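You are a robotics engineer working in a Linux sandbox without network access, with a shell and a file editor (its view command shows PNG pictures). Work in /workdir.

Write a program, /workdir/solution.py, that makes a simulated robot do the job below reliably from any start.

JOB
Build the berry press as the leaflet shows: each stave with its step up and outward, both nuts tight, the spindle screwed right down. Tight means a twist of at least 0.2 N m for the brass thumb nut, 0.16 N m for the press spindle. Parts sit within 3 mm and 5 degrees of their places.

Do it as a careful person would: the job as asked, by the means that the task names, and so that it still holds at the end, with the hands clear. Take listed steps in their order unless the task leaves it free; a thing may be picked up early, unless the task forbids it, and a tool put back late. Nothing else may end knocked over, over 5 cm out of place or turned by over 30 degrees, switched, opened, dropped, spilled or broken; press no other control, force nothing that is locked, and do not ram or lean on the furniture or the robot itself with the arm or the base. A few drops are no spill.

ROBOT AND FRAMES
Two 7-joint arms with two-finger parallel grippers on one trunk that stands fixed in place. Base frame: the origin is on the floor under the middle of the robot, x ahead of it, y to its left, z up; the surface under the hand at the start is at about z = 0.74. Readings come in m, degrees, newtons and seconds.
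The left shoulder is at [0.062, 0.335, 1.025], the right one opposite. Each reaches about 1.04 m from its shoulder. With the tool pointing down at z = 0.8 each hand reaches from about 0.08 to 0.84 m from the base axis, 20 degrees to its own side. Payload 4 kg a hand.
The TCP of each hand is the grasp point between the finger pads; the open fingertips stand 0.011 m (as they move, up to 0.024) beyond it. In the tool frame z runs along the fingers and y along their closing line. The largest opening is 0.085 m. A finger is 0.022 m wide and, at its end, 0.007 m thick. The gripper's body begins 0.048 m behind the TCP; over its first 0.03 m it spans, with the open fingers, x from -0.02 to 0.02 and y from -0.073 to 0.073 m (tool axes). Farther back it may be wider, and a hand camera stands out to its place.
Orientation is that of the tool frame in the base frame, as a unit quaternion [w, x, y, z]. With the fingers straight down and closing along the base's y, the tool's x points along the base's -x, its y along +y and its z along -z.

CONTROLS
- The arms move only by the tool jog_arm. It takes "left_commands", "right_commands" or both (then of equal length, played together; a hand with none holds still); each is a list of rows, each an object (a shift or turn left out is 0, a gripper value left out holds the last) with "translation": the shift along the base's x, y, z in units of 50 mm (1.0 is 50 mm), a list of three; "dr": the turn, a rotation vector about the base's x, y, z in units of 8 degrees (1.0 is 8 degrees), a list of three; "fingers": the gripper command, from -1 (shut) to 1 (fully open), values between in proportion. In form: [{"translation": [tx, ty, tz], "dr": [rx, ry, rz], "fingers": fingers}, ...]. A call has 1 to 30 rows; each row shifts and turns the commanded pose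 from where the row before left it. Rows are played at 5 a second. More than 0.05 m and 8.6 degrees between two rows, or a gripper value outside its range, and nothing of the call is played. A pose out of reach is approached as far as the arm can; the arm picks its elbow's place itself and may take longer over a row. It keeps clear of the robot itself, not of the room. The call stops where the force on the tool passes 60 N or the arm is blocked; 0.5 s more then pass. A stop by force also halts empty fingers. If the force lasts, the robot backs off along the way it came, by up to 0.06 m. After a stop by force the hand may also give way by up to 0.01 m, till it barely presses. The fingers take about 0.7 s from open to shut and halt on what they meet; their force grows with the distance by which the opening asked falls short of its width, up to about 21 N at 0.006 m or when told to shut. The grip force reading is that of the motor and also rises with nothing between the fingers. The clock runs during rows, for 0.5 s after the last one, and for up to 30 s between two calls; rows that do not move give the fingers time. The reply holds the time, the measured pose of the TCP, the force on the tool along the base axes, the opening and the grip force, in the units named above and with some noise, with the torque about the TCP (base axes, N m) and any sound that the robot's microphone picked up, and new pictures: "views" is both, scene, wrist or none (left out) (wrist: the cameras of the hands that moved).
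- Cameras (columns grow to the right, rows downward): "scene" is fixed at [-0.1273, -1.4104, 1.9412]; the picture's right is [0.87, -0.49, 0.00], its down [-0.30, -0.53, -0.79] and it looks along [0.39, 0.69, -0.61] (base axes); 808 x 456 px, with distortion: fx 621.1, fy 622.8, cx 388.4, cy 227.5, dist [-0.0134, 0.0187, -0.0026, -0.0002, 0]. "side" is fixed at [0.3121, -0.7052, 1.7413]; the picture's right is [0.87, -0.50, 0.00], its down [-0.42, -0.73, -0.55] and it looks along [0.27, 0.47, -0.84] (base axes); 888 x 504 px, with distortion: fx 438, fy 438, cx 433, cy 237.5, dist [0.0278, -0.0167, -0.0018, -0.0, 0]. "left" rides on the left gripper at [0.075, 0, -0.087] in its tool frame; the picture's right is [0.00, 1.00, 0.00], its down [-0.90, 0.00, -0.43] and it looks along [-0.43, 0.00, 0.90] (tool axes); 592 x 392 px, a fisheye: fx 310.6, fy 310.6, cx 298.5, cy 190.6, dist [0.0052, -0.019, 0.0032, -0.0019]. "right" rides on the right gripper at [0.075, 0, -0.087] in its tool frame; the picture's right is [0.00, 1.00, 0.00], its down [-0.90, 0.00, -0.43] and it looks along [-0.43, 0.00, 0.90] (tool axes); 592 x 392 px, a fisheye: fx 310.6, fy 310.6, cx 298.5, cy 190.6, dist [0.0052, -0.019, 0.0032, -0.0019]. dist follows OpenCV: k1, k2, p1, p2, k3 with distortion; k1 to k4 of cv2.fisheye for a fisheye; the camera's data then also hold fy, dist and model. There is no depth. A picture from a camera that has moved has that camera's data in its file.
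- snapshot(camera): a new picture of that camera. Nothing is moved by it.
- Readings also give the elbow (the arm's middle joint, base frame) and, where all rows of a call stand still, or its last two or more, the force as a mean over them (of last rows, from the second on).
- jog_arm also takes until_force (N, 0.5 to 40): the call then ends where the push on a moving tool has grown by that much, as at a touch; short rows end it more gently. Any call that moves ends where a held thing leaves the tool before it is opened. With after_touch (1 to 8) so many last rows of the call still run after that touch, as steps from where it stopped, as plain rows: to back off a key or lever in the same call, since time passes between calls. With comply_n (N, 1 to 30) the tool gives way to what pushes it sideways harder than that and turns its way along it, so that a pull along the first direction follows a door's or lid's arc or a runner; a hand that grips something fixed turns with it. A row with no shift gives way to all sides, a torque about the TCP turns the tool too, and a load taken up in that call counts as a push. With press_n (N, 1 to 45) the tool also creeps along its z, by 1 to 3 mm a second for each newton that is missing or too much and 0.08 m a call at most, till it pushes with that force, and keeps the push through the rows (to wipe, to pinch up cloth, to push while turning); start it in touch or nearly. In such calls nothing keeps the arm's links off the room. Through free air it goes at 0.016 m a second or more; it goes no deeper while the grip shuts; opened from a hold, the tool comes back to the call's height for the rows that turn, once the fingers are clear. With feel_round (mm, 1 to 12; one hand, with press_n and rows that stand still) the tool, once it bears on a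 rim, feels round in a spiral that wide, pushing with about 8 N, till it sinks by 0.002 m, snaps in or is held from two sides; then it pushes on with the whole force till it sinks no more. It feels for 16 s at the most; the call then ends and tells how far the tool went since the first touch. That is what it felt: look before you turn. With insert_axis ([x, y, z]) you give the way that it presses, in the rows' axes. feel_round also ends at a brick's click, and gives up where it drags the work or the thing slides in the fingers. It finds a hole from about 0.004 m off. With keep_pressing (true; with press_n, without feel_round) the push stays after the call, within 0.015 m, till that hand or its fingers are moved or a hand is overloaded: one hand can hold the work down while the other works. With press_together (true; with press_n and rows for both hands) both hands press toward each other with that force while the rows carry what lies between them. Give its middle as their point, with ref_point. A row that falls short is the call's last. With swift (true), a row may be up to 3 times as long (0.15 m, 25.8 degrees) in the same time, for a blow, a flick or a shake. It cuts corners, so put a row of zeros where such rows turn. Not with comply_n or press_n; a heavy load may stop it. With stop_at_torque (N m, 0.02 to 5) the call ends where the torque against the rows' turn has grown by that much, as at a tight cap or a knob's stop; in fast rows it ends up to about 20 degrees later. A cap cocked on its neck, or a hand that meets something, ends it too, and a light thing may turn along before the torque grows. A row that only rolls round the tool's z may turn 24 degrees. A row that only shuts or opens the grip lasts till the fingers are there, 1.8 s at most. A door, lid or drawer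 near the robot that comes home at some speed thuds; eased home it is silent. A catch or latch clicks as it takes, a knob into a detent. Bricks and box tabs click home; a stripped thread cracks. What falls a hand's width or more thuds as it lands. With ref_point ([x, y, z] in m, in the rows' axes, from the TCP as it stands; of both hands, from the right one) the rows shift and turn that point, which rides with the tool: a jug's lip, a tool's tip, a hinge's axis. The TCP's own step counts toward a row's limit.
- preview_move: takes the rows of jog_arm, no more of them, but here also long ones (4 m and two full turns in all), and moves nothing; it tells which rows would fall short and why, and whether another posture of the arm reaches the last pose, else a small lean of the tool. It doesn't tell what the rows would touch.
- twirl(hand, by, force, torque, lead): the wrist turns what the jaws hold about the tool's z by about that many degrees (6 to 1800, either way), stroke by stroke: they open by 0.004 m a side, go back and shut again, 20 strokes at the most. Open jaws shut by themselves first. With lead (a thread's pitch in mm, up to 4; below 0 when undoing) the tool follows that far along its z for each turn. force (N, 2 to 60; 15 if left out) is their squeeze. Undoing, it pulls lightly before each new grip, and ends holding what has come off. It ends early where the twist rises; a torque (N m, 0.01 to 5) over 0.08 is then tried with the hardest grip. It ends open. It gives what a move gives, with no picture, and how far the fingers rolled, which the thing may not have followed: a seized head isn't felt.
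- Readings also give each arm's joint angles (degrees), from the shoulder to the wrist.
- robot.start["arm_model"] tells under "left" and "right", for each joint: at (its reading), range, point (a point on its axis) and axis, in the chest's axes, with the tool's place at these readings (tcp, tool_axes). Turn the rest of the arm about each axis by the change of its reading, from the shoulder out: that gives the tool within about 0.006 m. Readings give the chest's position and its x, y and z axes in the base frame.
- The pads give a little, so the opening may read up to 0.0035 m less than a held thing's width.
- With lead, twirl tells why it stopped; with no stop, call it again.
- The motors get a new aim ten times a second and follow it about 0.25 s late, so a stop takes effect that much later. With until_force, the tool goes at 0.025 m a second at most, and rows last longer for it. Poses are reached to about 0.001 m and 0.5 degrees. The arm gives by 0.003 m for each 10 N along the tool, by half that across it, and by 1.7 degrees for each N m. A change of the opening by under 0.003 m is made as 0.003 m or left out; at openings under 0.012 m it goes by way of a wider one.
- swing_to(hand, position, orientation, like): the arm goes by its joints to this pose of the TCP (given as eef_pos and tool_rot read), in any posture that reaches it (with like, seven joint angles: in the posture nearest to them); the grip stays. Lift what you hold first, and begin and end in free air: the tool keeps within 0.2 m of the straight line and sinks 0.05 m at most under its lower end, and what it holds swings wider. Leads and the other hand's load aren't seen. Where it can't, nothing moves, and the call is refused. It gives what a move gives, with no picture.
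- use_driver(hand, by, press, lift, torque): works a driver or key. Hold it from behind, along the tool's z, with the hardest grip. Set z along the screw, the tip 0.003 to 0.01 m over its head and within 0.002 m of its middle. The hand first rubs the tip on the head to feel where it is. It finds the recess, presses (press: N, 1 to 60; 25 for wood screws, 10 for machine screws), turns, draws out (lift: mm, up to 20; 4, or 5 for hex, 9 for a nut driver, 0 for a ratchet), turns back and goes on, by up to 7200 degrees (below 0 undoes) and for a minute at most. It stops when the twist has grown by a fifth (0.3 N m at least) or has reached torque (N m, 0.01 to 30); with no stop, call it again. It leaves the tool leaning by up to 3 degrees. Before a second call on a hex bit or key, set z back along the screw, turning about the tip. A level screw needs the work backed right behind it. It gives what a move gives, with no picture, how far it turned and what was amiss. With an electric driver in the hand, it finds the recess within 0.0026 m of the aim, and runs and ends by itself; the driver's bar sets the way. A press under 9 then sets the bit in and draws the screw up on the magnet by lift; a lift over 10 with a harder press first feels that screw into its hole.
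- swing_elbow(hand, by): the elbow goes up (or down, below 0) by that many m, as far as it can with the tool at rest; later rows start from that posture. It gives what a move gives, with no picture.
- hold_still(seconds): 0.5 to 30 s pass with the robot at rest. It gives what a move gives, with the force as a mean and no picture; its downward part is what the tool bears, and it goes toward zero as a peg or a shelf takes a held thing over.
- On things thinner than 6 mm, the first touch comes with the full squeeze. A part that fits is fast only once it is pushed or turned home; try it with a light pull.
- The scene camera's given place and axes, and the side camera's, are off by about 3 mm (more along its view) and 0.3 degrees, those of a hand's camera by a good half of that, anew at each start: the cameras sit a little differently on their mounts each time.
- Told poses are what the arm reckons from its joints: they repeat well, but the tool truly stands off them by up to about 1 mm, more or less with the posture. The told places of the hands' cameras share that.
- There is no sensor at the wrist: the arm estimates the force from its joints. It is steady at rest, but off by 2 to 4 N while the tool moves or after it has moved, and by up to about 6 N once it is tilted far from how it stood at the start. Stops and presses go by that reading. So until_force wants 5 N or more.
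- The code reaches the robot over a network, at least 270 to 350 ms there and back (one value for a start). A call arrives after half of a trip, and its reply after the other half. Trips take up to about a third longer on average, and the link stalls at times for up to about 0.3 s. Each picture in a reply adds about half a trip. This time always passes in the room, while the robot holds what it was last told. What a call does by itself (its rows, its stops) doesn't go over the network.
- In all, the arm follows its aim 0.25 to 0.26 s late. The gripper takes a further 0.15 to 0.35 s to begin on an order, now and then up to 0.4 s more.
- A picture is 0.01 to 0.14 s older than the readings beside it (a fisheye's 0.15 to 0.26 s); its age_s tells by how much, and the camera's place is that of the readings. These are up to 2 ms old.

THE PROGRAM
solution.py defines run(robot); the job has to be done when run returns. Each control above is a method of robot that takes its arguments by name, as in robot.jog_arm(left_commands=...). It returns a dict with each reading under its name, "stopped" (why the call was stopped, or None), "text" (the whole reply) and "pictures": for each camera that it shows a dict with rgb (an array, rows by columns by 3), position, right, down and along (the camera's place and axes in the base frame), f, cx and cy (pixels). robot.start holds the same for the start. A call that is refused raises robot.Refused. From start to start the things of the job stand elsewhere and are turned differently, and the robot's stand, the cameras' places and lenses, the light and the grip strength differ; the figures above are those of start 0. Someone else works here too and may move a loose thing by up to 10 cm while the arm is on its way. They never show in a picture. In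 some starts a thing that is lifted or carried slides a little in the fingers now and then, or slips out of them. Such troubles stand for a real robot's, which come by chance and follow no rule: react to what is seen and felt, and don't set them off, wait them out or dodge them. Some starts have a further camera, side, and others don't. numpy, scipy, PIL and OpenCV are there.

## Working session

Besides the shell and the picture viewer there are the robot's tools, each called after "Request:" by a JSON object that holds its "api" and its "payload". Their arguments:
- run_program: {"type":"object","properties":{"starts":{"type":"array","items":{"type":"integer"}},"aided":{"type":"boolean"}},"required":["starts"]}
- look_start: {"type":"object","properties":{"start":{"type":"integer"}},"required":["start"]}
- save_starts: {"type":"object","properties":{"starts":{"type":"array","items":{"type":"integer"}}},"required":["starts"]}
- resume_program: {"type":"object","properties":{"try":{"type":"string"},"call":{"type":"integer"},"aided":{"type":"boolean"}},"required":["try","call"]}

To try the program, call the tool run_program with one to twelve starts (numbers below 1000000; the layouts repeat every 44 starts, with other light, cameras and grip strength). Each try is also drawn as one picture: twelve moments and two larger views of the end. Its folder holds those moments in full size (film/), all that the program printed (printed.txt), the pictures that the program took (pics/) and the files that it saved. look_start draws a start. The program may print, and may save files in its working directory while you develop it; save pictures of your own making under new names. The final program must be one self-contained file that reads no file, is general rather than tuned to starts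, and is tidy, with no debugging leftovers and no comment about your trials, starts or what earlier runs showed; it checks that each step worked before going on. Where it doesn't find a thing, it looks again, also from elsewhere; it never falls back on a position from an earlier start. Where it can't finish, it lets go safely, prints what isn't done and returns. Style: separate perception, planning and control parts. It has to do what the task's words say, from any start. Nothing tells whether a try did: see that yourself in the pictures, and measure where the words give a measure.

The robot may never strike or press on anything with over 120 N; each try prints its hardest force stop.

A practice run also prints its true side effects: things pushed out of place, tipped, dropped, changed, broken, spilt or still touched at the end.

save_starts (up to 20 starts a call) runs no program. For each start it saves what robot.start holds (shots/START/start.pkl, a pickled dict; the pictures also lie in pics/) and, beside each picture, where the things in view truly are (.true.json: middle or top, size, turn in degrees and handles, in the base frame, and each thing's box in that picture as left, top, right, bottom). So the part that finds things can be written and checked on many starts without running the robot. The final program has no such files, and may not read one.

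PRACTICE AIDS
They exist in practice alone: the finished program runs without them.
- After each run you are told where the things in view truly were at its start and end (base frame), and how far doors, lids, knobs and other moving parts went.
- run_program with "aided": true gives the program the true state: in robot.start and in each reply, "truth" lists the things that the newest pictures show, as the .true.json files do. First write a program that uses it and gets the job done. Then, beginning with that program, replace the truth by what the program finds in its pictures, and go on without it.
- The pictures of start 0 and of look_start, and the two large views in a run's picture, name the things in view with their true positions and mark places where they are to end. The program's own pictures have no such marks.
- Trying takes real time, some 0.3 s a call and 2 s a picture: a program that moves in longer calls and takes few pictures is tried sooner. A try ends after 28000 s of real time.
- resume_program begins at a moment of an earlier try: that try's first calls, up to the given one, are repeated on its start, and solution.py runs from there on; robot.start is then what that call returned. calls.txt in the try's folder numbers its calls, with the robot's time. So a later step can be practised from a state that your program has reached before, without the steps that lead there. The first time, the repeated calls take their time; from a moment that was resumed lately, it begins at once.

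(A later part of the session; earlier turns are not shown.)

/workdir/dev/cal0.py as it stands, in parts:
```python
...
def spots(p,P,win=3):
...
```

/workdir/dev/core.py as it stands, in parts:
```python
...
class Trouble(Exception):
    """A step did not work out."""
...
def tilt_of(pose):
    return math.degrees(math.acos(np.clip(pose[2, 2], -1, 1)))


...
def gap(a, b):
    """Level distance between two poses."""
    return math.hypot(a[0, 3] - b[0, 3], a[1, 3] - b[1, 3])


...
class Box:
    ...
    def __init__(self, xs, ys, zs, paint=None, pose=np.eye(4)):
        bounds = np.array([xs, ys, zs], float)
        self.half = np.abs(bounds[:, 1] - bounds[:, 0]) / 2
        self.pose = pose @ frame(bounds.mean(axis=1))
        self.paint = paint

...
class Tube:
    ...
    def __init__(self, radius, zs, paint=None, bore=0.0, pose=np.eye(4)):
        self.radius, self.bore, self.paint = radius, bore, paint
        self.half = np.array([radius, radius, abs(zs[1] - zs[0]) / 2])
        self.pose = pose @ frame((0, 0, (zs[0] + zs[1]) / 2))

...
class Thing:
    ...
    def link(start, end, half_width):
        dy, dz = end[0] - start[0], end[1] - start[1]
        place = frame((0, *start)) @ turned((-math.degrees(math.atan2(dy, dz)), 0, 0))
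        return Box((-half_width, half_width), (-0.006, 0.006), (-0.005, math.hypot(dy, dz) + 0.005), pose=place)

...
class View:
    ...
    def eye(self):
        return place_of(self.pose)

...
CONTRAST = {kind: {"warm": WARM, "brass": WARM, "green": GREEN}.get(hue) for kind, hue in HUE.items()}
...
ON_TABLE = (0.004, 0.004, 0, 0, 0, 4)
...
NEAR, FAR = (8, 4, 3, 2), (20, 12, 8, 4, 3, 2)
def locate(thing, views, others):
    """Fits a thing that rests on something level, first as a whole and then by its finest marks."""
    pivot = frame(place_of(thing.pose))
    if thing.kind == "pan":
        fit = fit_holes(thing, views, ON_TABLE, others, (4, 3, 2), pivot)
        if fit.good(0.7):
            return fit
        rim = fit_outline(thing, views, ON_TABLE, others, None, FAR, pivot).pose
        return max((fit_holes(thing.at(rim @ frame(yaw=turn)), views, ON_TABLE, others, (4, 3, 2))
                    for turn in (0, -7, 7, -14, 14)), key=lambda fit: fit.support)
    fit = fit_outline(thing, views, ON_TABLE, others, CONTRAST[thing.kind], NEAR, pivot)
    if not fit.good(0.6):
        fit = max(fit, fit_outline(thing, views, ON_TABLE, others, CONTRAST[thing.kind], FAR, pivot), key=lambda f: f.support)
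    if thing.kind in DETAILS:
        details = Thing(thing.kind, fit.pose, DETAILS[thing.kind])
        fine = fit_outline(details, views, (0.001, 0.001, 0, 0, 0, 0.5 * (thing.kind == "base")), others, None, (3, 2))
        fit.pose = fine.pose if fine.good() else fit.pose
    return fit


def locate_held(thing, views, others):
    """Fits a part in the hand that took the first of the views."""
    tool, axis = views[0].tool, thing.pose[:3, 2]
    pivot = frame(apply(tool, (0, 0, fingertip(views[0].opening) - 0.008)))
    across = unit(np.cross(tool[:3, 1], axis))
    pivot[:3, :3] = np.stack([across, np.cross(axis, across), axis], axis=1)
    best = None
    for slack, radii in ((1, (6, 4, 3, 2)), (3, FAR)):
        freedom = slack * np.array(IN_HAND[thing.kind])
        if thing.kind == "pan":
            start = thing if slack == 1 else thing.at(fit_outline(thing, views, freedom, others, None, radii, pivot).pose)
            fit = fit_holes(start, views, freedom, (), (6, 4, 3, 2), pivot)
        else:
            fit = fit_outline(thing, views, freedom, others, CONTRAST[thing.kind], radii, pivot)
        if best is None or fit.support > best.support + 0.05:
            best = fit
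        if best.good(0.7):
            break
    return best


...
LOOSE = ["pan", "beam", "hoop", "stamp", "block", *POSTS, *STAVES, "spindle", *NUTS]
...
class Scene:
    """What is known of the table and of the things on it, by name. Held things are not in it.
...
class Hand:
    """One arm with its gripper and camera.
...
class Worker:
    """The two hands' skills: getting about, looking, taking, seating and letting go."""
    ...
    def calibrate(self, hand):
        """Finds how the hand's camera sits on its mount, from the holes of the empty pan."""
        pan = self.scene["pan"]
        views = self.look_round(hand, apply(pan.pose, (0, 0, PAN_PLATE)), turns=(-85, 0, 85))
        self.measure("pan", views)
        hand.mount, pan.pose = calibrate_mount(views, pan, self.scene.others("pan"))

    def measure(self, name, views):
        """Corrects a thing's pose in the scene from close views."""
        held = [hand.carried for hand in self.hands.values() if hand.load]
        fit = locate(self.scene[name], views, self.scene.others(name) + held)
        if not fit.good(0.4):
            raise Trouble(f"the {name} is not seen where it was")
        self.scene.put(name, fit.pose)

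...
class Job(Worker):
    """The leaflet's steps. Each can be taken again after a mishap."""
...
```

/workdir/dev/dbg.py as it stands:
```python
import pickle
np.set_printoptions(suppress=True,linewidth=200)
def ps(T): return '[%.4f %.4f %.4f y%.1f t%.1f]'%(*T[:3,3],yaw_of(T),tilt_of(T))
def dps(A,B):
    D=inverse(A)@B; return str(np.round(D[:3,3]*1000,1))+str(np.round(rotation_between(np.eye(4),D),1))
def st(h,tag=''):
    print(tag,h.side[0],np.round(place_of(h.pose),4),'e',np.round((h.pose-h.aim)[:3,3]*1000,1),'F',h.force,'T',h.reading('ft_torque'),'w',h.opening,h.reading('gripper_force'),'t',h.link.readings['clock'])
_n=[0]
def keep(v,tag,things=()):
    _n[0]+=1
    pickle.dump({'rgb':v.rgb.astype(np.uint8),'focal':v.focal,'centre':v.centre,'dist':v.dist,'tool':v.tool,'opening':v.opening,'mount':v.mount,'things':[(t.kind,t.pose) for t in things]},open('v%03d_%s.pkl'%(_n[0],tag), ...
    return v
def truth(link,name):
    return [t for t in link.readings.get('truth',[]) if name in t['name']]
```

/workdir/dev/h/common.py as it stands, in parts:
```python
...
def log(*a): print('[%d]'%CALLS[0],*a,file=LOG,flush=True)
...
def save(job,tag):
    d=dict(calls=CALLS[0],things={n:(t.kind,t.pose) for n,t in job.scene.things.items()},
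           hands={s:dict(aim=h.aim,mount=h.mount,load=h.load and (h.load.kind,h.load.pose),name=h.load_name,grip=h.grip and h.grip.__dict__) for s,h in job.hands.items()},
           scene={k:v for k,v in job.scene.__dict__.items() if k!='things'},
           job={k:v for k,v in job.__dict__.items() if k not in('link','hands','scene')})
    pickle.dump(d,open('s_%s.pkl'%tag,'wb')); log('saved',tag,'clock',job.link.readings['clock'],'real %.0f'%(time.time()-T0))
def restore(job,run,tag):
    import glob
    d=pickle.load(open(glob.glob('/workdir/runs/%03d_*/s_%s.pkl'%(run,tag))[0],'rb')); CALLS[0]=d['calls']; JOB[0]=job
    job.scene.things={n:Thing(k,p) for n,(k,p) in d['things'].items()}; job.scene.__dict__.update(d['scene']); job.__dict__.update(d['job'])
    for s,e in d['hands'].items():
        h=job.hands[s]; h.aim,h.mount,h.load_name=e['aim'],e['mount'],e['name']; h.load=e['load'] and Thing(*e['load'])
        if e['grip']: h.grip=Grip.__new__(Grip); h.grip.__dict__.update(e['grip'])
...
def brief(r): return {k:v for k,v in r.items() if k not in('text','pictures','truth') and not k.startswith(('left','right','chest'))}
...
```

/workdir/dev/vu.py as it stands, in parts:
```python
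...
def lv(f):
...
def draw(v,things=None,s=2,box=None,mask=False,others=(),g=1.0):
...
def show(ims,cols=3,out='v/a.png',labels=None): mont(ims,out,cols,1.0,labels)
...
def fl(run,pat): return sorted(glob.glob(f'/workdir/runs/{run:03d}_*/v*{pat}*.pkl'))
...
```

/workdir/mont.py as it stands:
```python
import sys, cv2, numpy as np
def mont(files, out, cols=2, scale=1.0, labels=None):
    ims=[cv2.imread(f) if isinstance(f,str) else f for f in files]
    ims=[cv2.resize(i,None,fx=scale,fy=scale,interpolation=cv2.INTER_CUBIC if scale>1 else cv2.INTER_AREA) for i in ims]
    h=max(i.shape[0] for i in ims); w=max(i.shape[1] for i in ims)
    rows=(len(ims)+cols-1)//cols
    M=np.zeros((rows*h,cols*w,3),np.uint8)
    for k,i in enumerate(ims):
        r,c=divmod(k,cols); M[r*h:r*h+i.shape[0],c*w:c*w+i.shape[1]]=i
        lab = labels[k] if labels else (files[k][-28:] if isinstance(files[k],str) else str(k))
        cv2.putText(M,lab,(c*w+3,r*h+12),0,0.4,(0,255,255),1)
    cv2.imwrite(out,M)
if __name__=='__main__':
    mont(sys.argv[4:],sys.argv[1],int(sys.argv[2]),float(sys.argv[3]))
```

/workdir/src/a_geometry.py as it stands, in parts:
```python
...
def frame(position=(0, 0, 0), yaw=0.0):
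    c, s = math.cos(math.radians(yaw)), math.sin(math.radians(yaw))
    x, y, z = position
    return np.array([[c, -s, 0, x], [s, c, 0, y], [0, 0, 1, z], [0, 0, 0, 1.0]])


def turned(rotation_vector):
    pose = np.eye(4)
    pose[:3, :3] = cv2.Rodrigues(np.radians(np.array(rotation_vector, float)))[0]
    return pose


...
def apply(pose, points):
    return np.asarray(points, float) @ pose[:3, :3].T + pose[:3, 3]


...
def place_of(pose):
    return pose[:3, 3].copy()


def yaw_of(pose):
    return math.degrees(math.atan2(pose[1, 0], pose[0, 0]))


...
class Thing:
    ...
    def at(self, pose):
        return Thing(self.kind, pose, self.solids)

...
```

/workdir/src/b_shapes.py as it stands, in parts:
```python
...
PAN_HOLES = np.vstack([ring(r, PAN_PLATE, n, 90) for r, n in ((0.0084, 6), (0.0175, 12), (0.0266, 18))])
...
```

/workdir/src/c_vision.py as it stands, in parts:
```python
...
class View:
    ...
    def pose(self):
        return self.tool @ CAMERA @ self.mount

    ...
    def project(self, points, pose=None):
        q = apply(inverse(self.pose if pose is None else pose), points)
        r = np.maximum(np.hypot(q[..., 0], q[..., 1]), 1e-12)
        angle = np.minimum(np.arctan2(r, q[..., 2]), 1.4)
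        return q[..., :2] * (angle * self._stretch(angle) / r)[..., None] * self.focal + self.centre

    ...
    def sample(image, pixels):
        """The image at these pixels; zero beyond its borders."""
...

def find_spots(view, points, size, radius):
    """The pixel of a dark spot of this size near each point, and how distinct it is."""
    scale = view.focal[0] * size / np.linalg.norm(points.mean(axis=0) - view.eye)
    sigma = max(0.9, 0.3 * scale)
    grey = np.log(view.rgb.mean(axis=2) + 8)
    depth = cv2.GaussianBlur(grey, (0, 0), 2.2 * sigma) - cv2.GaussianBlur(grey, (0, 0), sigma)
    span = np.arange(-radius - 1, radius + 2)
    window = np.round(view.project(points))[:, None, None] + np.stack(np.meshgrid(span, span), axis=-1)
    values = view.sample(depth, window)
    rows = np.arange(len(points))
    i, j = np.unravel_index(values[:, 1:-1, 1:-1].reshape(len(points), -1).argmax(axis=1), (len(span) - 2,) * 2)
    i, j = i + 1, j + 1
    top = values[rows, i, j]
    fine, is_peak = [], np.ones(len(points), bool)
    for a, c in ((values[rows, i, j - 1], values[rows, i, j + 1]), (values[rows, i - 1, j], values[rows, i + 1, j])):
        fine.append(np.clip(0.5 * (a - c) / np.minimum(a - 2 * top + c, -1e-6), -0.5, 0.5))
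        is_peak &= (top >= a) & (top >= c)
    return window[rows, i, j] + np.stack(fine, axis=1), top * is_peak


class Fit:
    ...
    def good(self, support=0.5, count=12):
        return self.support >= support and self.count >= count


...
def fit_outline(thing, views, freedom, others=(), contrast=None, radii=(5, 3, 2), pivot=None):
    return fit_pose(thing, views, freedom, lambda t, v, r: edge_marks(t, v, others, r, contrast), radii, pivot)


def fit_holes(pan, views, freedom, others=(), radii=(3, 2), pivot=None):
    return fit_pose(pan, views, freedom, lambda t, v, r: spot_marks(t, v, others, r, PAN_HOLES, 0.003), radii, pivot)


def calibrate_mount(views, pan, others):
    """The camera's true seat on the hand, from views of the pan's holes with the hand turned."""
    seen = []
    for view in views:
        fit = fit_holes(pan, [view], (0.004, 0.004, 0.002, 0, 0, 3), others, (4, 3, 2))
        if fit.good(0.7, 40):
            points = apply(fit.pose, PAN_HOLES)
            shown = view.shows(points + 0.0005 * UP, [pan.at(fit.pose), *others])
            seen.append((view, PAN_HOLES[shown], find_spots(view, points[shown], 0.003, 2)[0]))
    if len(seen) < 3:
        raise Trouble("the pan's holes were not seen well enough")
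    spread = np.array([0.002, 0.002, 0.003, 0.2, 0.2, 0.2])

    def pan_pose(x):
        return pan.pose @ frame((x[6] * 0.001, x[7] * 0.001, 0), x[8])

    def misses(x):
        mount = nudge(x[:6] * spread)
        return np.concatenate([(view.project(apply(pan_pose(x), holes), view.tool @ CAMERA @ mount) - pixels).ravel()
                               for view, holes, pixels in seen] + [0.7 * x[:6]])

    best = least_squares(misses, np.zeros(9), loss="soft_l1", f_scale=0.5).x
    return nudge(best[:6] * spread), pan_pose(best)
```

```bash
        for hand in self.hands.values():
            self.withdraw(hand)
        self.survey()
        for hand in self.hands.values():
            if hand.load:
                self.put_away(hand)

    def finish(self):
        """Leaves both hands empty and clear of the work."""
        for hand in self.hands.values():
            with contextlib.suppress(Trouble):
                self.withdraw(hand)
                if hand.load:
                    self.put_away(hand)
                    self.park(hand)

    # ---- What the steps share

    def nearest(self, names):
        """Of these parts, the loose one that is nearest to a shoulder."""
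        loose = [name for name in names if name in self.scene.things and name not in self.scene.fitted]
        if not loose:
            raise Trouble(f"no loose {kind_of(names[0])} has been found")
        return min(loose, key=lambda name: min(gap(self.scene[name].pose, frame(place)) for place in SHOULDER.values()))

    def obtain(self, name, reference, place, rise, turn=0.0):
        """Gets a part into the hand that can bring it to `place`, which is given in the frame of
        the thing `reference`. Gives that hand, and the place turned so that it suits the grip."""
        places = turns_of(place, kind_of(name))
        for _ in range(3):
            points = self.scene.obstacles(name)
            goals = [self.scene[reference].pose @ place for place in places]

            def placing(side, grip):
                return choose_goal(side, grip, goals, rise, points, turn=turn)

            side, grip = choose_grip(self.scene[name], fitting_grips(kind_of(name)), points, lambda s, g: placing(s, g)[1])
            if side is not None:
                hand, index = self.use(side), placing(side, grip)[0]
                if kind_of(name) != "stave":
                    self.measure(reference, self.look_round(hand, self.sighting_point(reference, goals[index])))
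                self.take(hand, name, grip)
                return hand, places[index]
            self.set_aside(name)
        raise Trouble(f"no hand can bring the {name} to its place")

    def sighting_point(self, reference, goal):
        height = {"base": ROD_TOP - 0.05, "pan": PAN_PLATE, "beam": BEAM_HEIGHT}[reference]
        return np.array([*goal[:2, 3], self.scene[reference].pose[2, 3] + height])

    def line_up(self, hand, reference, place, height):
        """Looks from this height over a place at the load and at what it goes on. Gives the load's goal."""
        goal = self.scene[reference].pose @ place
        self.travel(hand, raised(hand.pose_for(goal), height))
        view = hand.look()
        self.measure_load(hand, [view])
        fit = locate(self.scene[reference], [view], [*self.scene.others(reference), hand.carried])
        if fit.count >= 30 and (fit.support < 0.25 or gap(fit.pose, self.scene[reference].pose) > 0.004):
            raise Trouble(f"the {reference} is not seen where it was")
        return goal

    def insert(self, name, reference, place, entry):
        """Fits a part that has to find its way in at the height `entry` over its place."""
        hand, place = self.obtain(name, reference, place, entry + 0.016)
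        goal = self.seat(hand, lambda: self.line_up(hand, reference, place, entry + 0.016), entry, max(entry - 0.008, entry / 2))
        self.bottom_out(hand, goal)
        self.leave(hand, goal)

    def leave(self, hand, goal):
        """Lets go of a part in its place and checks that it stays there."""
        name = hand.load_name
        self.let_go(hand, goal, HOVER)
        fit = locate(self.scene[name], [hand.look()], self.scene.others(name))
        if fit.count >= 12 and (fit.support < 0.2 or gap(fit.pose, goal) > 0.005):
            raise Trouble(f"the {name} did not stay in its place")
        self.scene.fitted.add(name)

    # ---- The steps

    def find_parts(self):
        if not self.surveys:
            for hand in self.hands.values():
                self.swing_clear(hand)
            self.survey()
        missing = [name for name in ("base", *LOOSE) if name not in self.scene.things and name != "block"]
        if missing and self.surveys < 3:
            raise Trouble(f"not seen: {', '.join(missing)}")
        self.calibrate(self.use("left" if self.scene["pan"].pose[1, 3] > 0 else "right"))

    def place_base(self):
        """Brings the base to where both hands can reach all of the press."""
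        base = self.scene["base"]
        self.measure("base", self.look_round(self.use("left"), apply(base.pose, (0, 0, 0.1)), 0.3))
        site, names = choose_site(self.scene)
        if site is not base.pose:
            kept_clear = np.vstack([base.at(blend(base.pose, site, share)).surface() for share in (0.5, 1)])
            for name in names:
                self.set_aside(name, kept_clear)
            self.carry_base(site)

    def fit_pan(self):
        self.insert("pan", "base", ON_BASE, PIN_HEIGHT)

    def centre_pan(self):
        """Slides the pan to the middle of the play that its pins leave."""
        pan = self.scene["pan"]
        for side in ("right", "left"):
            self.calibrate(self.use(side))
        hand = self.hands["left"]
        for _ in range(4):
            views = self.look_round(hand, apply(pan.pose, (0, 0, PAN_PLATE)), 0.3)
            self.measure("base", views)
            self.measure("pan", views)
            pan, goal = self.scene["pan"], self.scene["base"].pose @ ON_BASE
            if gap(pan.pose, goal) < 0.0009 and abs(wrap(yaw_of(pan.pose) - yaw_of(goal))) < 1.5:
                return
            grip = choose_grip(pan, rim_grips(CLEAR_OF_RODS, PAN_PLATE + 0.002), self.scene.obstacles("pan"),
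                               lambda side, grip: 0.0, [hand.side])[1]
            if grip is None:
                break
            way = goal @ inverse(pan.pose)
            self.reach_for(hand, "pan", grip)
            goal = way @ pan.pose
            self.close_on(hand, "pan", grip)
            self.measure_load(hand, [hand.look()])
            slide = frame((*goal[:2, 3], 0), yaw_of(goal)) @ inverse(frame((*hand.carried.pose[:2, 3], 0), yaw_of(hand.carried.pose)))
            target = slide @ hand.pose
            hand.go(slide @ hand.aim, pace=CREEP)
            hand.settle(target, place_of(hand.load.pose))
            self.let_go(hand, goal)
        if gap(pan.pose, goal) > 0.0025:
            raise Trouble("the pan is off the middle of the base")

    def fit_stave(self, slot):
        hand, place = self.obtain(self.nearest(STAVES), "pan", PAN_SLOTS[slot], 0.1)
        pan = self.scene["pan"]

        def line_up():
            goal = pan.pose @ place
            lookout = raised(hand.pose_for(goal), STAVE_LENGTH + 0.012)
            self.travel(hand, shifted(lookout, (place_of(pan.pose) - place_of(goal) + 0.02 * lookout[:3, 0]) * (1, 1, 0)))
            view = hand.look()
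            self.measure_load(hand, [view])
            self.measure("pan", [view])
            goal = pan.pose @ place
            hand.move(raised(hand.pose_for(goal), STAVE_LENGTH + 0.008), raised(hand.pose_for(goal), 0.03), pace=STEADY)
            return goal

        goal = self.seat(hand, line_up, PAN_PLATE - SLOT_FLOOR, 0.012)
        self.bottom_out(hand, goal)
        self.leave(hand, goal)

    def fit_hoop(self):
        """The inner finger stops on the staves' tops; from there the hoop slides down onto their steps."""
        lift = 0.014
        hand, place = self.obtain("hoop", "pan", frame((0, 0, SLOT_FLOOR + STAVE_STEP + lift)), 0.03)
        goal = self.seat(hand, lambda: self.line_up(hand, "pan", place, 0.03), STAVE_LENGTH - STAVE_STEP - lift, 0.002)
        self.leave(hand, raised(goal, -lift))

    def fit_stamp(self):
        self.insert("stamp", "pan", frame((0, 0, PAN_PLATE)), SLOT_FLOOR + STAVE_LENGTH - PAN_PLATE)

    def fit_post(self, rod):
        self.insert(self.nearest(POSTS), "base", ON_BASE @ rod, ROD_TOP - BASE_TOP)

    def fit_beam(self):
        self.insert("beam", "base", ON_BASE @ frame((0, 0, POST_HEIGHT), 90), ROD_TOP - BASE_TOP - POST_HEIGHT)

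    def measure_on_thread(self, hand, name):
        """Corrects the height and turn of a nut or the spindle. Gives its height over the table."""
        thing = self.scene[name]
        fit = locate_on_axis(thing, [hand.look()], [])
        if not fit.good(0.3):
            raise Trouble(f"the {name} is not seen on its thread")
        thing.pose = frame((*thing.pose[:2, 3], fit.pose[2, 3]), yaw_of(fit.pose))
        return thing.pose[2, 3] - TABLE_Z

    def start_nut(self, rod):
        """Sets a nut on a rod's end; let go, it sinks to where its thread begins."""
        name = self.nearest(NUTS)
        hand, place = self.obtain(name, "base", rod @ frame((0, 0, ROD_TOP)), 0.03)
        for offset in SEARCH[1:]:
            goal = self.line_up(hand, "base", place, 0.025)
            hover = raised(hand.pose_for(shifted(goal, 0.001 * offset)), 0.004)
            hand.move(raised(hover, 0.003), hover, pace=0.01)
            hand.settle(hover, place_of(hand.load.pose))
            if not hand.touch(-0.018 * UP, 5):
                raise Trouble(f"the {name} has missed its rod")
            grip, sunk = hand.grip, goal[2, 3] - hand.carried.pose[2, 3]
            self.let_go(hand, raised(goal, -max(sunk, 0.006)), 0)
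            if self.measure_on_thread(hand, name) < ROD_TOP - 0.005:
                self.scene.fitted.add(name)
                return
            self.close_on(hand, name, grip)
            hand.move(raised(hand.aim, 0.015), pace=SLOW)
        raise Trouble(f"the {name} does not go onto its rod")

    def tighten_nut(self, rod):
        axis = self.scene["base"].pose @ rod
        name = min((nut for nut in NUTS if nut in self.scene.fitted), key=lambda nut: gap(self.scene[nut].pose, axis))
        nut = self.scene[name]
        hand = self.use(min(SHOULDER, key=lambda side: gap(self.hands[side].aim, axis) + 0.1 * gap(frame(SHOULDER[side]), axis)))
        grip = Grip((0, 0, 0.003), 0, azimuth(hand.side, place_of(axis)), 0, 0.026, 0.012)
        hand.set_opening(grip.opening)
        self.travel(hand, raised(frame(place_of(nut.pose)) @ grip.pose, 0.03))
        for _ in range(16):
            height = self.measure_on_thread(hand, name)
            pose = frame(place_of(nut.pose)) @ grip.pose
            hand.move(pose, pace=0.01)
            hand.settle(pose)
            tight = hand.twirl(360 * max(1.0, min(2.5, (height - NUT_SEAT) / NUT_PITCH)), NUT_PITCH, NUT_TORQUE)
            if tight and self.measure_on_thread(hand, name) < NUT_SEAT + 0.002:
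                hand.move(raised(hand.aim, HOVER), pace=STEADY)
                return
        raise Trouble(f"the {name} does not get tight")

    def start_spindle(self):
        """Sets the spindle into the bush and turns it till a light pull shows that the thread has caught."""
        turn = -24
        hand, place = self.obtain("spindle", "beam", frame((0, 0, BEAM_HEIGHT)), 0.03, turn)
        goal = self.line_up(hand, "beam", place, 0.03)
        helper = self.partner(hand)
        helper.set_opening(MAX_OPENING)
        side_view = choose_side_view(helper.side, place_of(goal) + 0.02 * UP, yaw_of(goal), helper.body,
                                     self.surroundings(helper), [gripper(hand.pose_for(goal), hand.opening)])
        if side_view is not None:
            self.travel(helper, side_view)
        for offset in SEARCH[:10]:
            hand.move(raised(hand.pose_for(goal), 0.008), pace=0.01)
            self.measure_load(hand, [hand.look()] + [helper.look() for _ in range(side_view is not None)])
            hover = raised(hand.pose_for(shifted(goal, 0.0013 * offset)), 0.003)
            hand.move(hover, pace=SLOW)
            hand.settle(hover, place_of(hand.load.pose), 0.0003)
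            hand.touch(-0.012 * UP)
            axis = frame(place_of(hand.carried.pose))
            hand.follow([axis @ frame(yaw=turn * share) @ inverse(axis) @ hand.aim for share in (0.25, 0.5, 0.75, 1)])
            low = hand.pose
            hand.go(raised(hand.aim, 0.007), pace=CREEP)
            hand.rest()
            if hand.pose[2, 3] - low[2, 3] < 0.003:
                hand.go(low, pace=SLOW)
                self.let_go(hand, frame(place_of(goal) - 0.0015 * UP, yaw_of(hand.carried.pose)), HOVER)
                self.scene.fitted.add("spindle")
                return
        raise Trouble("the spindle's thread does not catch")

    def screw_spindle(self):
        """Turns the spindle by the ends of its bar, half a turn at a time and gently for the last of the way."""
        spindle = self.scene["spindle"]
        hand = self.use(min(SHOULDER, key=lambda side: gap(frame(SHOULDER[side]), spindle.pose)))
        grip = Grip((0, 0, BAR_Z), 0.009, 0, 0, BAR_LENGTH, 0.015)
        middle = azimuth(hand.side, place_of(spindle.pose))

        def wound_back():
            return frame(place_of(spindle.pose), middle + 20 + wrap(yaw_of(spindle.pose) - middle - 20, 180)) @ grip.pose

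        hand.set_opening(grip.opening)
        self.travel(hand, raised(wound_back(), 0.035))
        for _ in range(30):
            way = self.measure_on_thread(hand, "spindle") - SPINDLE_SEAT
            hand.move(wound_back(), pace=0.01)
            hand.settle(wound_back(), tolerance=0.0006)
            hand.set_opening(0)
            if not hand.holds(BAR_LENGTH):
                hand.set_opening(grip.opening)
                raise Trouble("the fingers did not get hold of the spindle's bar")
            start, stroke = hand.pose, wrap(yaw_of(hand.aim) - middle) + 90
            brisk = np.clip(360 * (way - 0.002) / SPINDLE_PITCH, 0, stroke)
            stopped = hand.screw(brisk, 20, stop_at_torque=0.45) or hand.screw(stroke - brisk, 2, stop_at_torque=SPINDLE_TORQUE)
            twist = 0.0
            if stopped:
                hand.screw(4, 1)
                twist = hand.twist()
            spindle.pose = hand.pose @ inverse(start) @ spindle.pose
            hand.set_opening(grip.opening)
            if stopped and twist - hand.twist() > 0.25 and self.measure_on_thread(hand, "spindle") < SPINDLE_SEAT + 0.002:
                hand.move(raised(hand.aim, 0.04), pace=STEADY)
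                return
        raise Trouble("the spindle does not get tight")


def run(robot):
    job = Job(robot)
    steps_left = job.steps()
    try:
        while steps_left:
            job.persist(steps_left[0][1])
            steps_left.pop(0)
        print("The press is built.")
    except Trouble as trouble:
        print(f"Giving up, as {trouble}. Not done: {', '.join(title for title, _ in steps_left)}.")
    job.finish()
E
python3 - <<'E'
def sub(f,a,b,n=1):
    s=open(f).read(); assert s.count(a)>=1,(f,a); open(f,'w').write(s.replace(a,b,n))
sub('/workdir/src/a_geometry.py','import copy\n','import contextlib\nimport copy\n')
sub('/workdir/src/e_planning.py','''        return rim_grips((36, 144, 180, 216, 324), 0.016)''','''        return rim_grips(CLEAR_OF_RODS, 0.016)''')
sub('/workdir/src/e_planning.py','''LEANS = range(''','''CLEAR_OF_RODS = (36, 144, 180, 216, 324)
LEANS = range(''')
sub('/workdir/src/f_control.py','''    def rest(self''','''    def screw(self, by, pace, **options):
        """Rolls the tool clockwise, following the spindle's thread. Gives the reason if it stopped early."""
        angles = np.linspace(0, by, math.ceil(by / pace) + 1)[1:]
        return self.follow([self.aim @ frame((0, 0, SPINDLE_PITCH * angle / 360), angle) for angle in angles], **options)

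    def twirl(self, by, pitch, torque):
        """Screws a nut on, stroke by stroke. True if the twist has risen to the torque."""
        reply = self.link.call("twirl", hand=self.side, by=float(by), lead=1000 * pitch, torque=torque)
        self.aim = self.pose
        return "torque" in (reply["stopped"] or "")

    def twist(self):
        """The torque about the vertical that the tool feels at rest."""
        return self.rest(4)[f"{self.side}_ft_torque"][2]

    def rest(self''')
E
python3 build.py; cd dev; sed -i 's/^def fit(S,name,goals,rise,out):/def fit(S,name,goals,rise,out,turn=0):/; s/choose_goal(s,g,goals,rise,pts)/choose_goal(s,g,goals,rise,pts,turn=turn)/; s/,.spindle.),0.03,out)/,"spindle"),0.03,out,-24)/' plan.py; python3 plan.py | sed 's/| pan.*nut :/... nut:/'
```

```text
0 site 0.48 -0.04 turn 0 | beam>l lean0/lean0 (0.58 0.36) | stamp>l lean0/lean0 (0.54 0.53) | post 2>r lean0/lean0 (0.43 -0.31) | carry lean15 lean15 ... nut:r | spin:r(0.5,1.1) 6s
7 site 0.56 -0.04 turn -15 | beam>l lean0/lean0 (0.58 0.51) | stamp>l lean0/lean0 (0.49 0.23) | carry lean15 lean15 ... nut:r(0.0,0.7) | spindle>r lean3/lean3 (0.54 -0.54) | spin:r 7s
3 site 0.48 0.00 turn 0 | beam>r lean0/lean0 (0.54 -0.54) | stamp>l lean0/lean0 (0.45 0.23) | post 1>l lean0/lean0 (0.58 0.30) | carry lean15 lean15 ... nut:r | spin:l 6s
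8 site 0.44 -0.02 turn 0 | beam>l lean0/lean0 (0.47 0.34) | carry lean15 lean0 ... nut:r | spindle>r lean12/lean12 (0.37 -0.40) | spin:r 4s
11 site 0.52 -0.04 turn 70 | beam>l lean15/lean15 (0.43 0.38) | stamp>l lean0/lean0 (0.49 0.19) | post 2>r lean0/lean0 (0.43 -0.33) | carry lean15 lean30 ... nut:r | spin:r(0.1,0.7) 6s
15 site 0.49 -0.02 turn 70 | beam>l lean0/lean0 (0.54 0.53) | nut 2>r lean0/lean0 (0.54 -0.25) | carry lean30 lean15 ... nut:r | spin:r(0.3,0.6) 4s
20 site 0.48 -0.02 turn 0 | beam>r lean0/lean0 (0.54 -0.56) | carry lean15 lean0 ... nut:r | spin:r 3s
22 site 0.54 0.02 turn 15 ... nut:r | spin:r 6s
27 site 0.48 0.00 turn 0 | beam>l lean0/lean0 (0.54 0.49) | post 2>l lean0/lean0 (0.43 0.36) | carry lean30 lean15 ... nut:r | spin:r(0.3,0.5) 4s
30 site 0.49 0.00 turn 15 ... nut:r | spin:r 4s
1 site 0.45 0.00 turn 0 | beam>l lean0/lean0 (0.43 0.53) | nut 2>r lean0/lean0 (0.45 -0.21) | carry lean0 lean0 ... nut:r | spin:l(1.1,0.4) 5s
2 site 0.45 0.04 turn 15 | beam>r lean0/lean0 (0.49 -0.50) | carry lean0 lean0 ... nut:l | spindle>r lean12/lean12 (0.37 -0.31) | spin:r(0.1,0.7) 4s
4 site 0.46 -0.10 turn 50 | beam>l lean0/lean0 (0.43 0.42) | carry lean15 lean15 ... nut:r | spin:r(0.9,1.3) 4s
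6 site 0.46 0.00 turn 0 | beam>l lean0/lean0 (0.54 0.51) | carry lean0 lean0 ... nut:r | spin:l 4s
```

```bash
cd /workdir; df -h . | tail -1; du -sh runs; ls runs/039_start3/pics | head -5; ls runs/039_start3/v* | head -3; head -12 runs/039_start3/calls.txt | cut -c1-150; cat build.py
```

```text
/dev/vda        252G  2.2G   79G   3% /
574M	runs
000_left.json
000_left.png
000_right.json
000_right.png
000_scene.json
runs/039_start3/v006_l.pkl
runs/039_start3/v008_l.pkl
runs/039_start3/v010_l.pkl
1 0.9 s jog_arm
2 9.3 s swing_to
3 10.4 s jog_arm
4 17.9 s swing_to
5 20.5 s jog_arm
6 21.8 s jog_arm
7 25.0 s jog_arm
8 27.0 s jog_arm
9 29.6 s jog_arm
10 30.8 s jog_arm
11 33.1 s jog_arm
12 34.3 s jog_arm
import sys, glob
parts=sorted(glob.glob('/workdir/src/[a-z]_*.py'))
text=''.join(open(p).read() for p in parts)
open('/workdir/dev/core.py','w').write(text)
for extra in sys.argv[1:]: text+='\n\n'+open(extra).read()
open('/workdir/solution.py','w').write(text)
```

```bash
cd /workdir; cat > dev/h/full.py <<'E'
import traceback
RESUME=None; LAST=99
fit_pose=_fit
def _wrap(name):
    f=globals()[name]
    def g(thing,views,*a,**k):
        r=f(thing,views,*a,**k); log(name,thing.kind,len(views),dps(thing.pose,r.pose),'%.2f'%r.support,r.count,'<'+sys._getframe(1).f_code.co_name); return r
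    globals()[name]=g
import sys
for _n_ in ('locate','locate_held','locate_on_axis'): _wrap(_n_)
_cal=calibrate_mount
def calibrate_mount(*a):
    m,p=_cal(*a); log('mount',dps(np.eye(4),m),ps(p)); return m,p
_take=Worker.close_on
def close_on(self,hand,name,grip):
    log('grip',name,hand.side,ps(hand.aim),'lean%.0f'%(180-tilt_of(hand.aim))); _take(self,hand,name,grip); log('opening',hand.opening)
Worker.close_on=close_on
_tw=Hand.twirl
def twirl(self,by,*a):
    r=_tw(self,by,*a); log('twirl',round(by),r,{k:v for k,v in brief(self.link.readings).items()}); return r
Hand.twirl=twirl
_ts=Hand.twist
def twist(self):
    r=_ts(self); log('twist',r); return r
Hand.twist=twist
_up=Scene.update
def update(self,survey,held):
    old={n:t.pose for n,t in self.things.items()}; _up(self,survey,held)
    log('survey',' '.join('%s%s'%(n,ps(t.pose)) for n,t in self.things.items() if (n not in old and 'stave' not in n) or (n in old and gap(old[n],t.pose)>0.001)),'MISSING',[n for n in LOOSE if n not in self.things])
Scene.update=update
_ti=Trouble.__init__
def _init(self,*a):
    Exception.__init__(self,*a); log('TROUBLE',*a,'<',' '.join(f.name for f in traceback.extract_stack()[-6:-1]))
Trouble.__init__=_init
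_ji=Job.__init__
def _jinit(self,robot):
    _ji(self,robot); JOB[0]=self
    if RESUME: restore(self,*RESUME)
Job.__init__=_jinit
_steps=Job.steps
def _mk(job,k,title,step):
    def go():
        log('== step',k,title); step(); save(job,str(k))
    return go
def _jsteps(self):
    return [(t,_mk(self,k,t,s)) for k,(t,s) in enumerate(_steps(self)) if (not RESUME or k>int(RESUME[1])) and k<=LAST]
Job.steps=_jsteps
E
cat > mk.sh <<'E'
#!/bin/bash
# usage: mk.sh [RESUME-run step] [LAST]
cd /workdir; : > /tmp/opt.py
if [ -n "$1" ] && [ "$1" != "-" ]; then echo "RESUME=($1,'$2')" >> /tmp/opt.py; grep -h "saved $2 " runs/$(printf %03d $1)_*/log.txt | head -${N:-1}; fi
[ -n "$3" ] && echo "LAST=$3" >> /tmp/opt.py
python3 build.py dev/dbg.py dev/h/common.py dev/h/full.py /tmp/opt.py $EXTRA; python3 -m pyflakes dev/core.py 2>/dev/null
E
chmod +x mk.sh; ./mk.sh - - 5
```

```text
(no output)
```

Request:
{"api": "run_program", "payload": {"starts": [0]}}

```text
start 0: the program ran to its end; ended at 452 s after 172 calls; force stops 0; side effects: none; picture: runs/040_start0/film.png
truly, at the start (base frame, m): press base middle [0.694, -0.103, 0.836], turned -90.0 degrees; juice pan middle [0.614, 0.151, 0.755], turned -87.0 degrees; basket stave middle [0.602, -0.279, 0.792], turned -90.0 degrees; basket stave middle [0.602, -0.321, 0.792], turned -90.0 degrees; basket stave middle [0.602, -0.363, 0.792], turned -90.0 degrees; basket stave middle [0.602, -0.405, 0.792], turned -90.0 degrees; basket stave middle [0.602, -0.447, 0.792], turned -90.0 degrees; basket stave middle [0.654, -0.279, 0.792], turned -90.0 degrees; basket stave middle [0.654, -0.321, 0.792], turned -90.0 degrees; basket stave middle [0.654, -0.363, 0.792], turned -90.0 degrees; basket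 stave middle [0.654, -0.405, 0.792], turned -90.0 degrees; basket stave middle [0.654, -0.447, 0.792], turned -90.0 degrees; green hoop middle [0.887, 0.249, 0.748], turned -174.0 degrees; press stamp middle [0.466, 0.092, 0.788], turned 159.0 degrees; press post middle [0.462, -0.045, 0.802], turned -164.0 degrees; press post middle [0.452, 0.262, 0.802], turned 46.0 degrees
truly, at the end (base frame, m): press base middle [0.694, -0.103, 0.836], turned -90.0 degrees; juice pan middle [0.614, 0.151, 0.755], turned -87.0 degrees; basket stave middle [0.602, -0.279, 0.792], turned -90.0 degrees; basket stave middle [0.602, -0.321, 0.792], turned -90.0 degrees; basket stave middle [0.602, -0.363, 0.792], turned -90.0 degrees; basket stave middle [0.602, -0.405, 0.792], turned -90.0 degrees; basket stave middle [0.602, -0.447, 0.792], turned -90.0 degrees; basket stave middle [0.654, -0.279, 0.792], turned -90.0 degrees; basket stave middle [0.654, -0.321, 0.792], turned -90.0 degrees; basket stave middle [0.654, -0.363, 0.792], turned -90.0 degrees; basket stave middle [0.654, -0.405, 0.792], turned -90.0 degrees; basket stave middle [0.654, -0.447, 0.792], turned -90.0 degrees; green hoop middle [0.887, 0.249, 0.748], turned -174.0 degrees; press stamp middle [0.466, 0.092, 0.788], turned 159.0 degrees; press post middle [0.462, -0.045, 0.802], turned -164.0 degrees; press post middle [0.452, 0.262, 0.802], turned 46.0 degrees
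Trouble: the pan is not seen where it was.
Trouble: the pan is not seen where it was.
Trouble: the pan is not seen where it was.
Trouble: the pan is not seen where it was.
Trouble: the pan is not seen where it was.
Giving up, as it failed 5 times. Not done: finding the parts, placing the base, the pan, centring the pan, the stave in slot 4, the stave in slot 5.
```

```bash
cd /workdir; head -12 runs/040_start0/log.txt | cut -c1-600; cd dev; cat > t.py <<'E'
from vu import *
fs=fl(40,'')[10:13]; vs=[lv(f) for f in fs]
pan=[t for t in vs[0].things if t.kind=='pan'][0]; others=[t for t in vs[0].things if t is not pan]
print(ps(pan.pose))
rim=fit_outline(pan,vs,ON_TABLE,others,None,FAR); print(ps(rim.pose),rim.support)
for turn in (0,-7,7):
    f=fit_holes(pan.at(rim.pose@frame(yaw=turn)),vs,ON_TABLE,others,(4,3,2)); print(ps(f.pose),f.support,f.count)
for v in vs:
    f=fit_holes(pan.at(rim.pose),[v],ON_TABLE,others,(4,3,2)); print(ps(f.pose),f.support,f.count)
show([draw(v,[pan.at(rim.pose)],s=3,box=(apply(pan.pose,(0,0,0.02)),100)) for v in vs],3)
E
python3 t.py
```

```text
[0] == step 0 finding the parts
[28] survey base[0.6944 -0.1055 0.7400 y179.2 t0.0] leaflet[0.8586 -0.1219 0.7400 y2.9 t0.0] rack[0.6296 -0.3641 0.7400 y-179.9 t0.0] pan[0.6308 0.1492 0.7400 y-172.7 t0.0] beam[0.5591 -0.0769 0.7400 y95.6 t0.0] hoop[0.8844 0.2471 0.7400 y-0.0 t0.0] stamp[0.4657 0.0914 0.7400 y1.4 t0.0] block[0.5267 -0.4762 0.7400 y-0.3 t0.0] post 1[0.4507 0.2632 0.7400 y0.6 t0.0] post 2[0.4628 -0.0475 0.7400 y-0.0 t0.0] spindle[0.5428 -0.6178 0.7460 y132.3 t86.7] nut 1[0.4966 -0.2310 0.7400 y0.1 t0.0] nut 2[0.4877 -0.3940 0.7400 y0.1 t0.0] MISSING []
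[37] locate pan 3 [ 2.9 -4.3  0. ][ 0.   0.  -4.3] 0.33 216 <measure
[37] TROUBLE the pan is not seen where it was < persist go find_parts calibrate measure
[62] survey  MISSING []
[62] == step 0 finding the parts
[70] locate pan 3 [ 3.  -4.5  0. ][ 0.   0.  -4.3] 0.33 216 <measure
[70] TROUBLE the pan is not seen where it was < persist go find_parts calibrate measure
[95] survey  MISSING []
[95] == step 0 finding the parts
[104] locate pan 3 [ 2.8 -4.3  0. ][ 0.   0.  -4.2] 0.33 216 <measure
[104] TROUBLE the pan is not seen where it was < persist go find_parts calibrate measure
[0.6308 0.1492 0.7400 y-172.7 t0.0]
[0.6264 0.1532 0.7400 y-169.1 t0.0] 0.3841145833333333
[0.6265 0.1526 0.7400 y-166.9 t0.0] 0.09259259259259259 216
[0.6274 0.1531 0.7400 y-176.9 t0.0] 0.3333333333333333 216
[0.6274 0.1531 0.7400 y-157.1 t0.0] 0.2037037037037037 216
[0.6267 0.1525 0.7400 y-167.2 t0.0] 0.1111111111111111 72
[0.6274 0.1531 0.7400 y-176.8 t0.0] 1.0 72
[0.6263 0.1527 0.7400 y-166.9 t0.0] 0.09722222222222222 72
```

View /workdir/v/a.png

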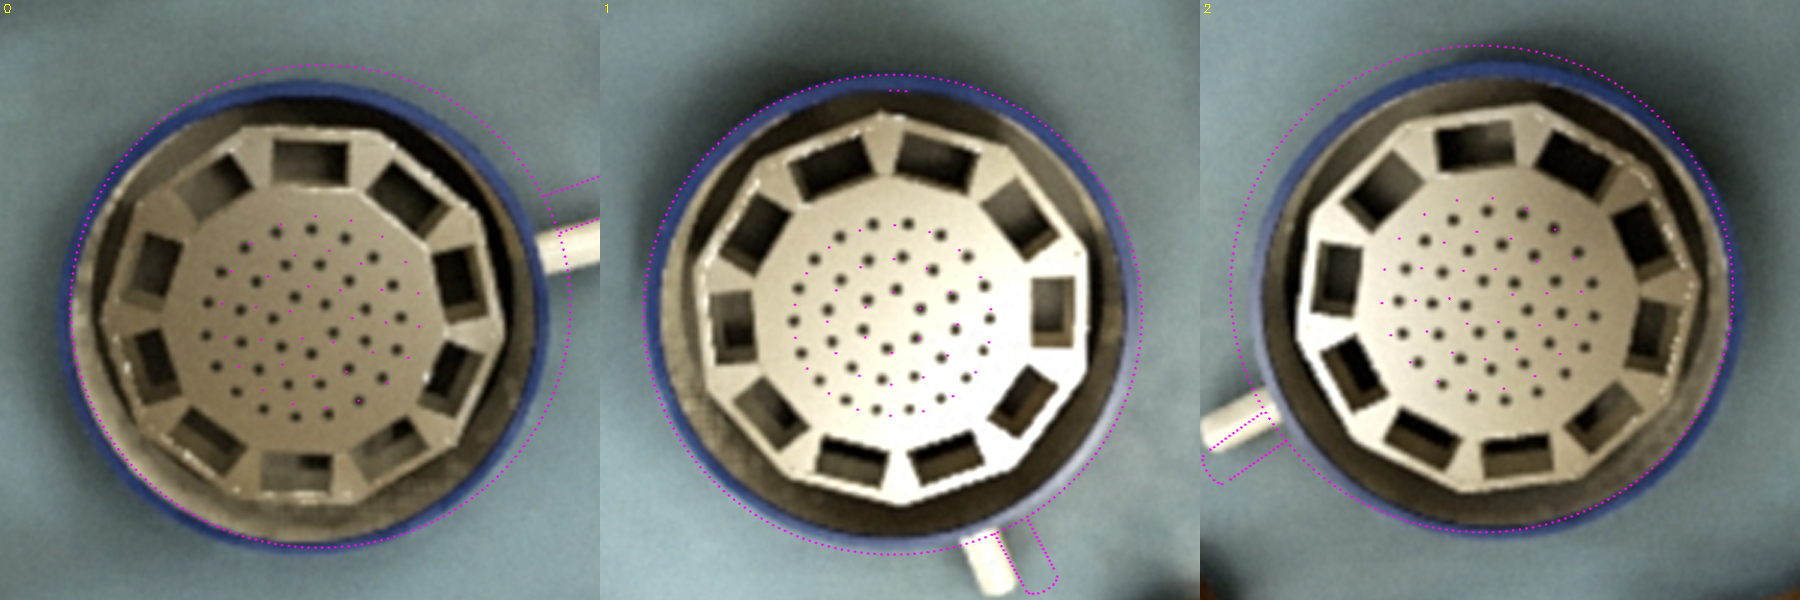

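```bash
cd /workdir; cat > dev/ed.py <<'E'
def sub(f,a,b,n=1):
    import glob
    f=glob.glob('/workdir/src/%s_*.py'%f)[0] if len(f)==1 else f
    s=open(f).read(); assert s.count(a)>=1,(f,a); assert n!=1 or s.count(a)==1,('many',f,a); open(f,'w').write(s.replace(a,b))
def cut(f,a,b,new):
    import glob
    f=glob.glob('/workdir/src/%s_*.py'%f)[0]
    s=open(f).read(); i=s.index(a); j=s.index(b,i+1) if b else len(s); open(f,'w').write(s[:i]+new+s[j:])
E
cd dev; python3 - <<'E'
from ed import *
cut('c','def find_spots(','    span = np.arange','''def spot_map(view, size, place):
    """How much each pixel looks like the middle of a dark spot of this size near the place."""
    sigma = max(0.9, 0.3 * view.focal[0] * size / np.linalg.norm(place - view.eye))
    grey = np.log(view.rgb.mean(axis=2) + 8)
    return cv2.GaussianBlur(grey, (0, 0), 2.2 * sigma) - cv2.GaussianBlur(grey, (0, 0), sigma)


def find_spots(view, points, size, radius):
    """The pixel of a dark spot of this size near each point, and how distinct it is."""
    depth = spot_map(view, size, points.mean(axis=0))
''')
cut('c','def calibrate_mount(','        if fit.good(0.7','''def search_holes(pan, view):
    """The pan, shifted by up to 15 mm and turned by up to 24 degrees so that its holes fall on dark spots."""
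    depth = np.clip(spot_map(view, 0.003, place_of(pan.pose)), -0.05, 0.08) * view.free
    span = np.arange(-0.015, 0.0151, 0.00075)
    shifts = np.stack(np.meshgrid(span, span, [0]), axis=-1).reshape(-1, 1, 3)
    turns = np.arange(-24, 25, 2)
    scores = np.array([view.sample(depth, view.project(apply(pan.pose, shifts + apply(frame(yaw=turn), PAN_HOLES)))).sum(axis=1)
                       for turn in turns])
    turn, shift = np.unravel_index(scores.argmax(), scores.shape)
    return pan.at(pan.pose @ frame(shifts[shift, 0], turns[turn]))


def calibrate_mount(views, pan, others):
    """The camera's true seat on the hand, from views of the pan's holes with the hand turned."""
    seen = []
    for view in views:
        fit = fit_holes(search_holes(pan, view), [view], (0.004, 0.004, 0.002, 0, 0, 3), others)
''')
sub('c','''            seen.append((view, PAN_HOLES[shown], find_spots(view, points[shown], 0.003, 2)[0]))
''','''            seen.append((view, PAN_HOLES[shown], find_spots(view, points[shown], 0.003, 2)[0]))
            pan = pan.at(frame((*fit.pose[:2, 3], pan.pose[2, 3]), yaw_of(fit.pose)))
''')
sub('c','''    best = least_squares(misses, np.zeros(9), loss="soft_l1", f_scale=0.5).x
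''','''    best = least_squares(misses, least_squares(misses, np.zeros(9)).x, loss="soft_l1", f_scale=0.5).x
''')
cut('d','''        if fit.good(0.7):
            return fit
        rim''','    fit = fit_outline(thing, views, ON_TABLE, others, CONTRAST[thing.kind], NEAR','''        return fit if fit.good(0.7) else fit_holes(search_holes(thing, views[0]), views, ON_TABLE, others)
''')
sub('d','''            start = thing if slack == 1 else thing.at(fit_outline(thing, views, freedom, others, None, radii, pivot).pose)
            fit = fit_holes(start, views, freedom, (), (6, 4, 3, 2), pivot)
''','''            fit = fit_holes(search_holes(thing, views[0]), views, freedom, (), (4, 3, 2), pivot)
''')
sub('g','''        self.measure("pan", views)
        hand.mount''','''        hand.mount''')
E
cd ..; ./mk.sh - - 5; cd dev;  cat > t.py <<'E'
from vu import *
import time
fs=fl(40,'')[10:13]; vs=[lv(f) for f in fs]
pan=[t for t in vs[0].things if t.kind=='pan'][0]; others=[t for t in vs[0].things if t is not pan]
t=time.time(); m,p=calibrate_mount(vs,pan,others); print(dps(np.eye(4),m),ps(p),time.time()-t)
for v in vs: v.mount=m
f=locate(pan,vs,others); print(ps(f.pose),f.support)
E
python3 t.py
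```

```text
[ 0.2 -2.3 -4.7][0.1 0.  0. ] [0.6307 0.1519 0.7400 y-176.9 t0.0] 0.37248659133911133
[0.6307 0.1519 0.7400 y-176.9 t0.0] 1.0
```

Request:
{"api": "run_program", "payload": {"starts": [0]}}

```text
start 0: the program ran to its end; ended at 698 s after 304 calls; force stops 0; side effects: none; picture: runs/041_start0/film.png
truly, at the start (base frame, m): press base middle [0.694, -0.103, 0.836], turned -90.0 degrees; juice pan middle [0.614, 0.151, 0.755], turned -87.0 degrees; basket stave middle [0.602, -0.279, 0.792], turned -90.0 degrees; basket stave middle [0.602, -0.321, 0.792], turned -90.0 degrees; basket stave middle [0.602, -0.363, 0.792], turned -90.0 degrees; basket stave middle [0.602, -0.405, 0.792], turned -90.0 degrees; basket stave middle [0.602, -0.447, 0.792], turned -90.0 degrees; basket stave middle [0.654, -0.279, 0.792], turned -90.0 degrees; basket stave middle [0.654, -0.321, 0.792], turned -90.0 degrees; basket stave middle [0.654, -0.363, 0.792], turned -90.0 degrees; basket stave middle [0.654, -0.405, 0.792], turned -90.0 degrees; basket stave middle [0.654, -0.447, 0.792], turned -90.0 degrees; green hoop middle [0.887, 0.249, 0.748], turned -174.0 degrees; press stamp middle [0.466, 0.092, 0.788], turned 159.0 degrees; press post middle [0.462, -0.045, 0.802], turned -164.0 degrees; press post middle [0.452, 0.262, 0.802], turned 46.0 degrees
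truly, at the end (base frame, m): press base middle [0.47, -0.019, 0.836], turned -90.0 degrees; juice pan middle [0.548, 0.038, 0.786], turned -94.0 degrees; basket stave middle [0.602, -0.279, 0.792], turned -90.0 degrees; basket stave middle [0.602, -0.321, 0.792], turned -90.0 degrees; basket stave middle [0.602, -0.363, 0.792], turned -90.0 degrees; basket stave middle [0.602, -0.405, 0.792], turned -90.0 degrees; basket stave middle [0.602, -0.447, 0.792], turned -90.0 degrees; basket stave middle [0.654, -0.279, 0.792], turned -90.0 degrees; basket stave middle [0.654, -0.321, 0.792], turned -90.0 degrees; basket stave middle [0.654, -0.363, 0.792], turned -90.0 degrees; basket stave middle [0.654, -0.405, 0.792], turned -90.0 degrees; basket stave middle [0.654, -0.447, 0.792], turned -90.0 degrees; green hoop middle [0.887, 0.249, 0.748], turned -174.0 degrees; press stamp middle [0.535, 0.527, 0.788], turned -141.0 degrees; press post middle [0.433, -0.31, 0.802], turned 169.0 degrees; press post middle [0.452, 0.262, 0.802], turned 46.0 degrees
Trouble: the pan does not go all the way down.
Trouble: the pan has slipped out of the fingers.
Trouble: the pan is not seen where it was.
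Trouble: the pan is not seen where it was.
Trouble: the pan is not seen where it was.
Giving up, as it failed 5 times. Not done: the pan, centring the pan, the stave in slot 4, the stave in slot 5.
```

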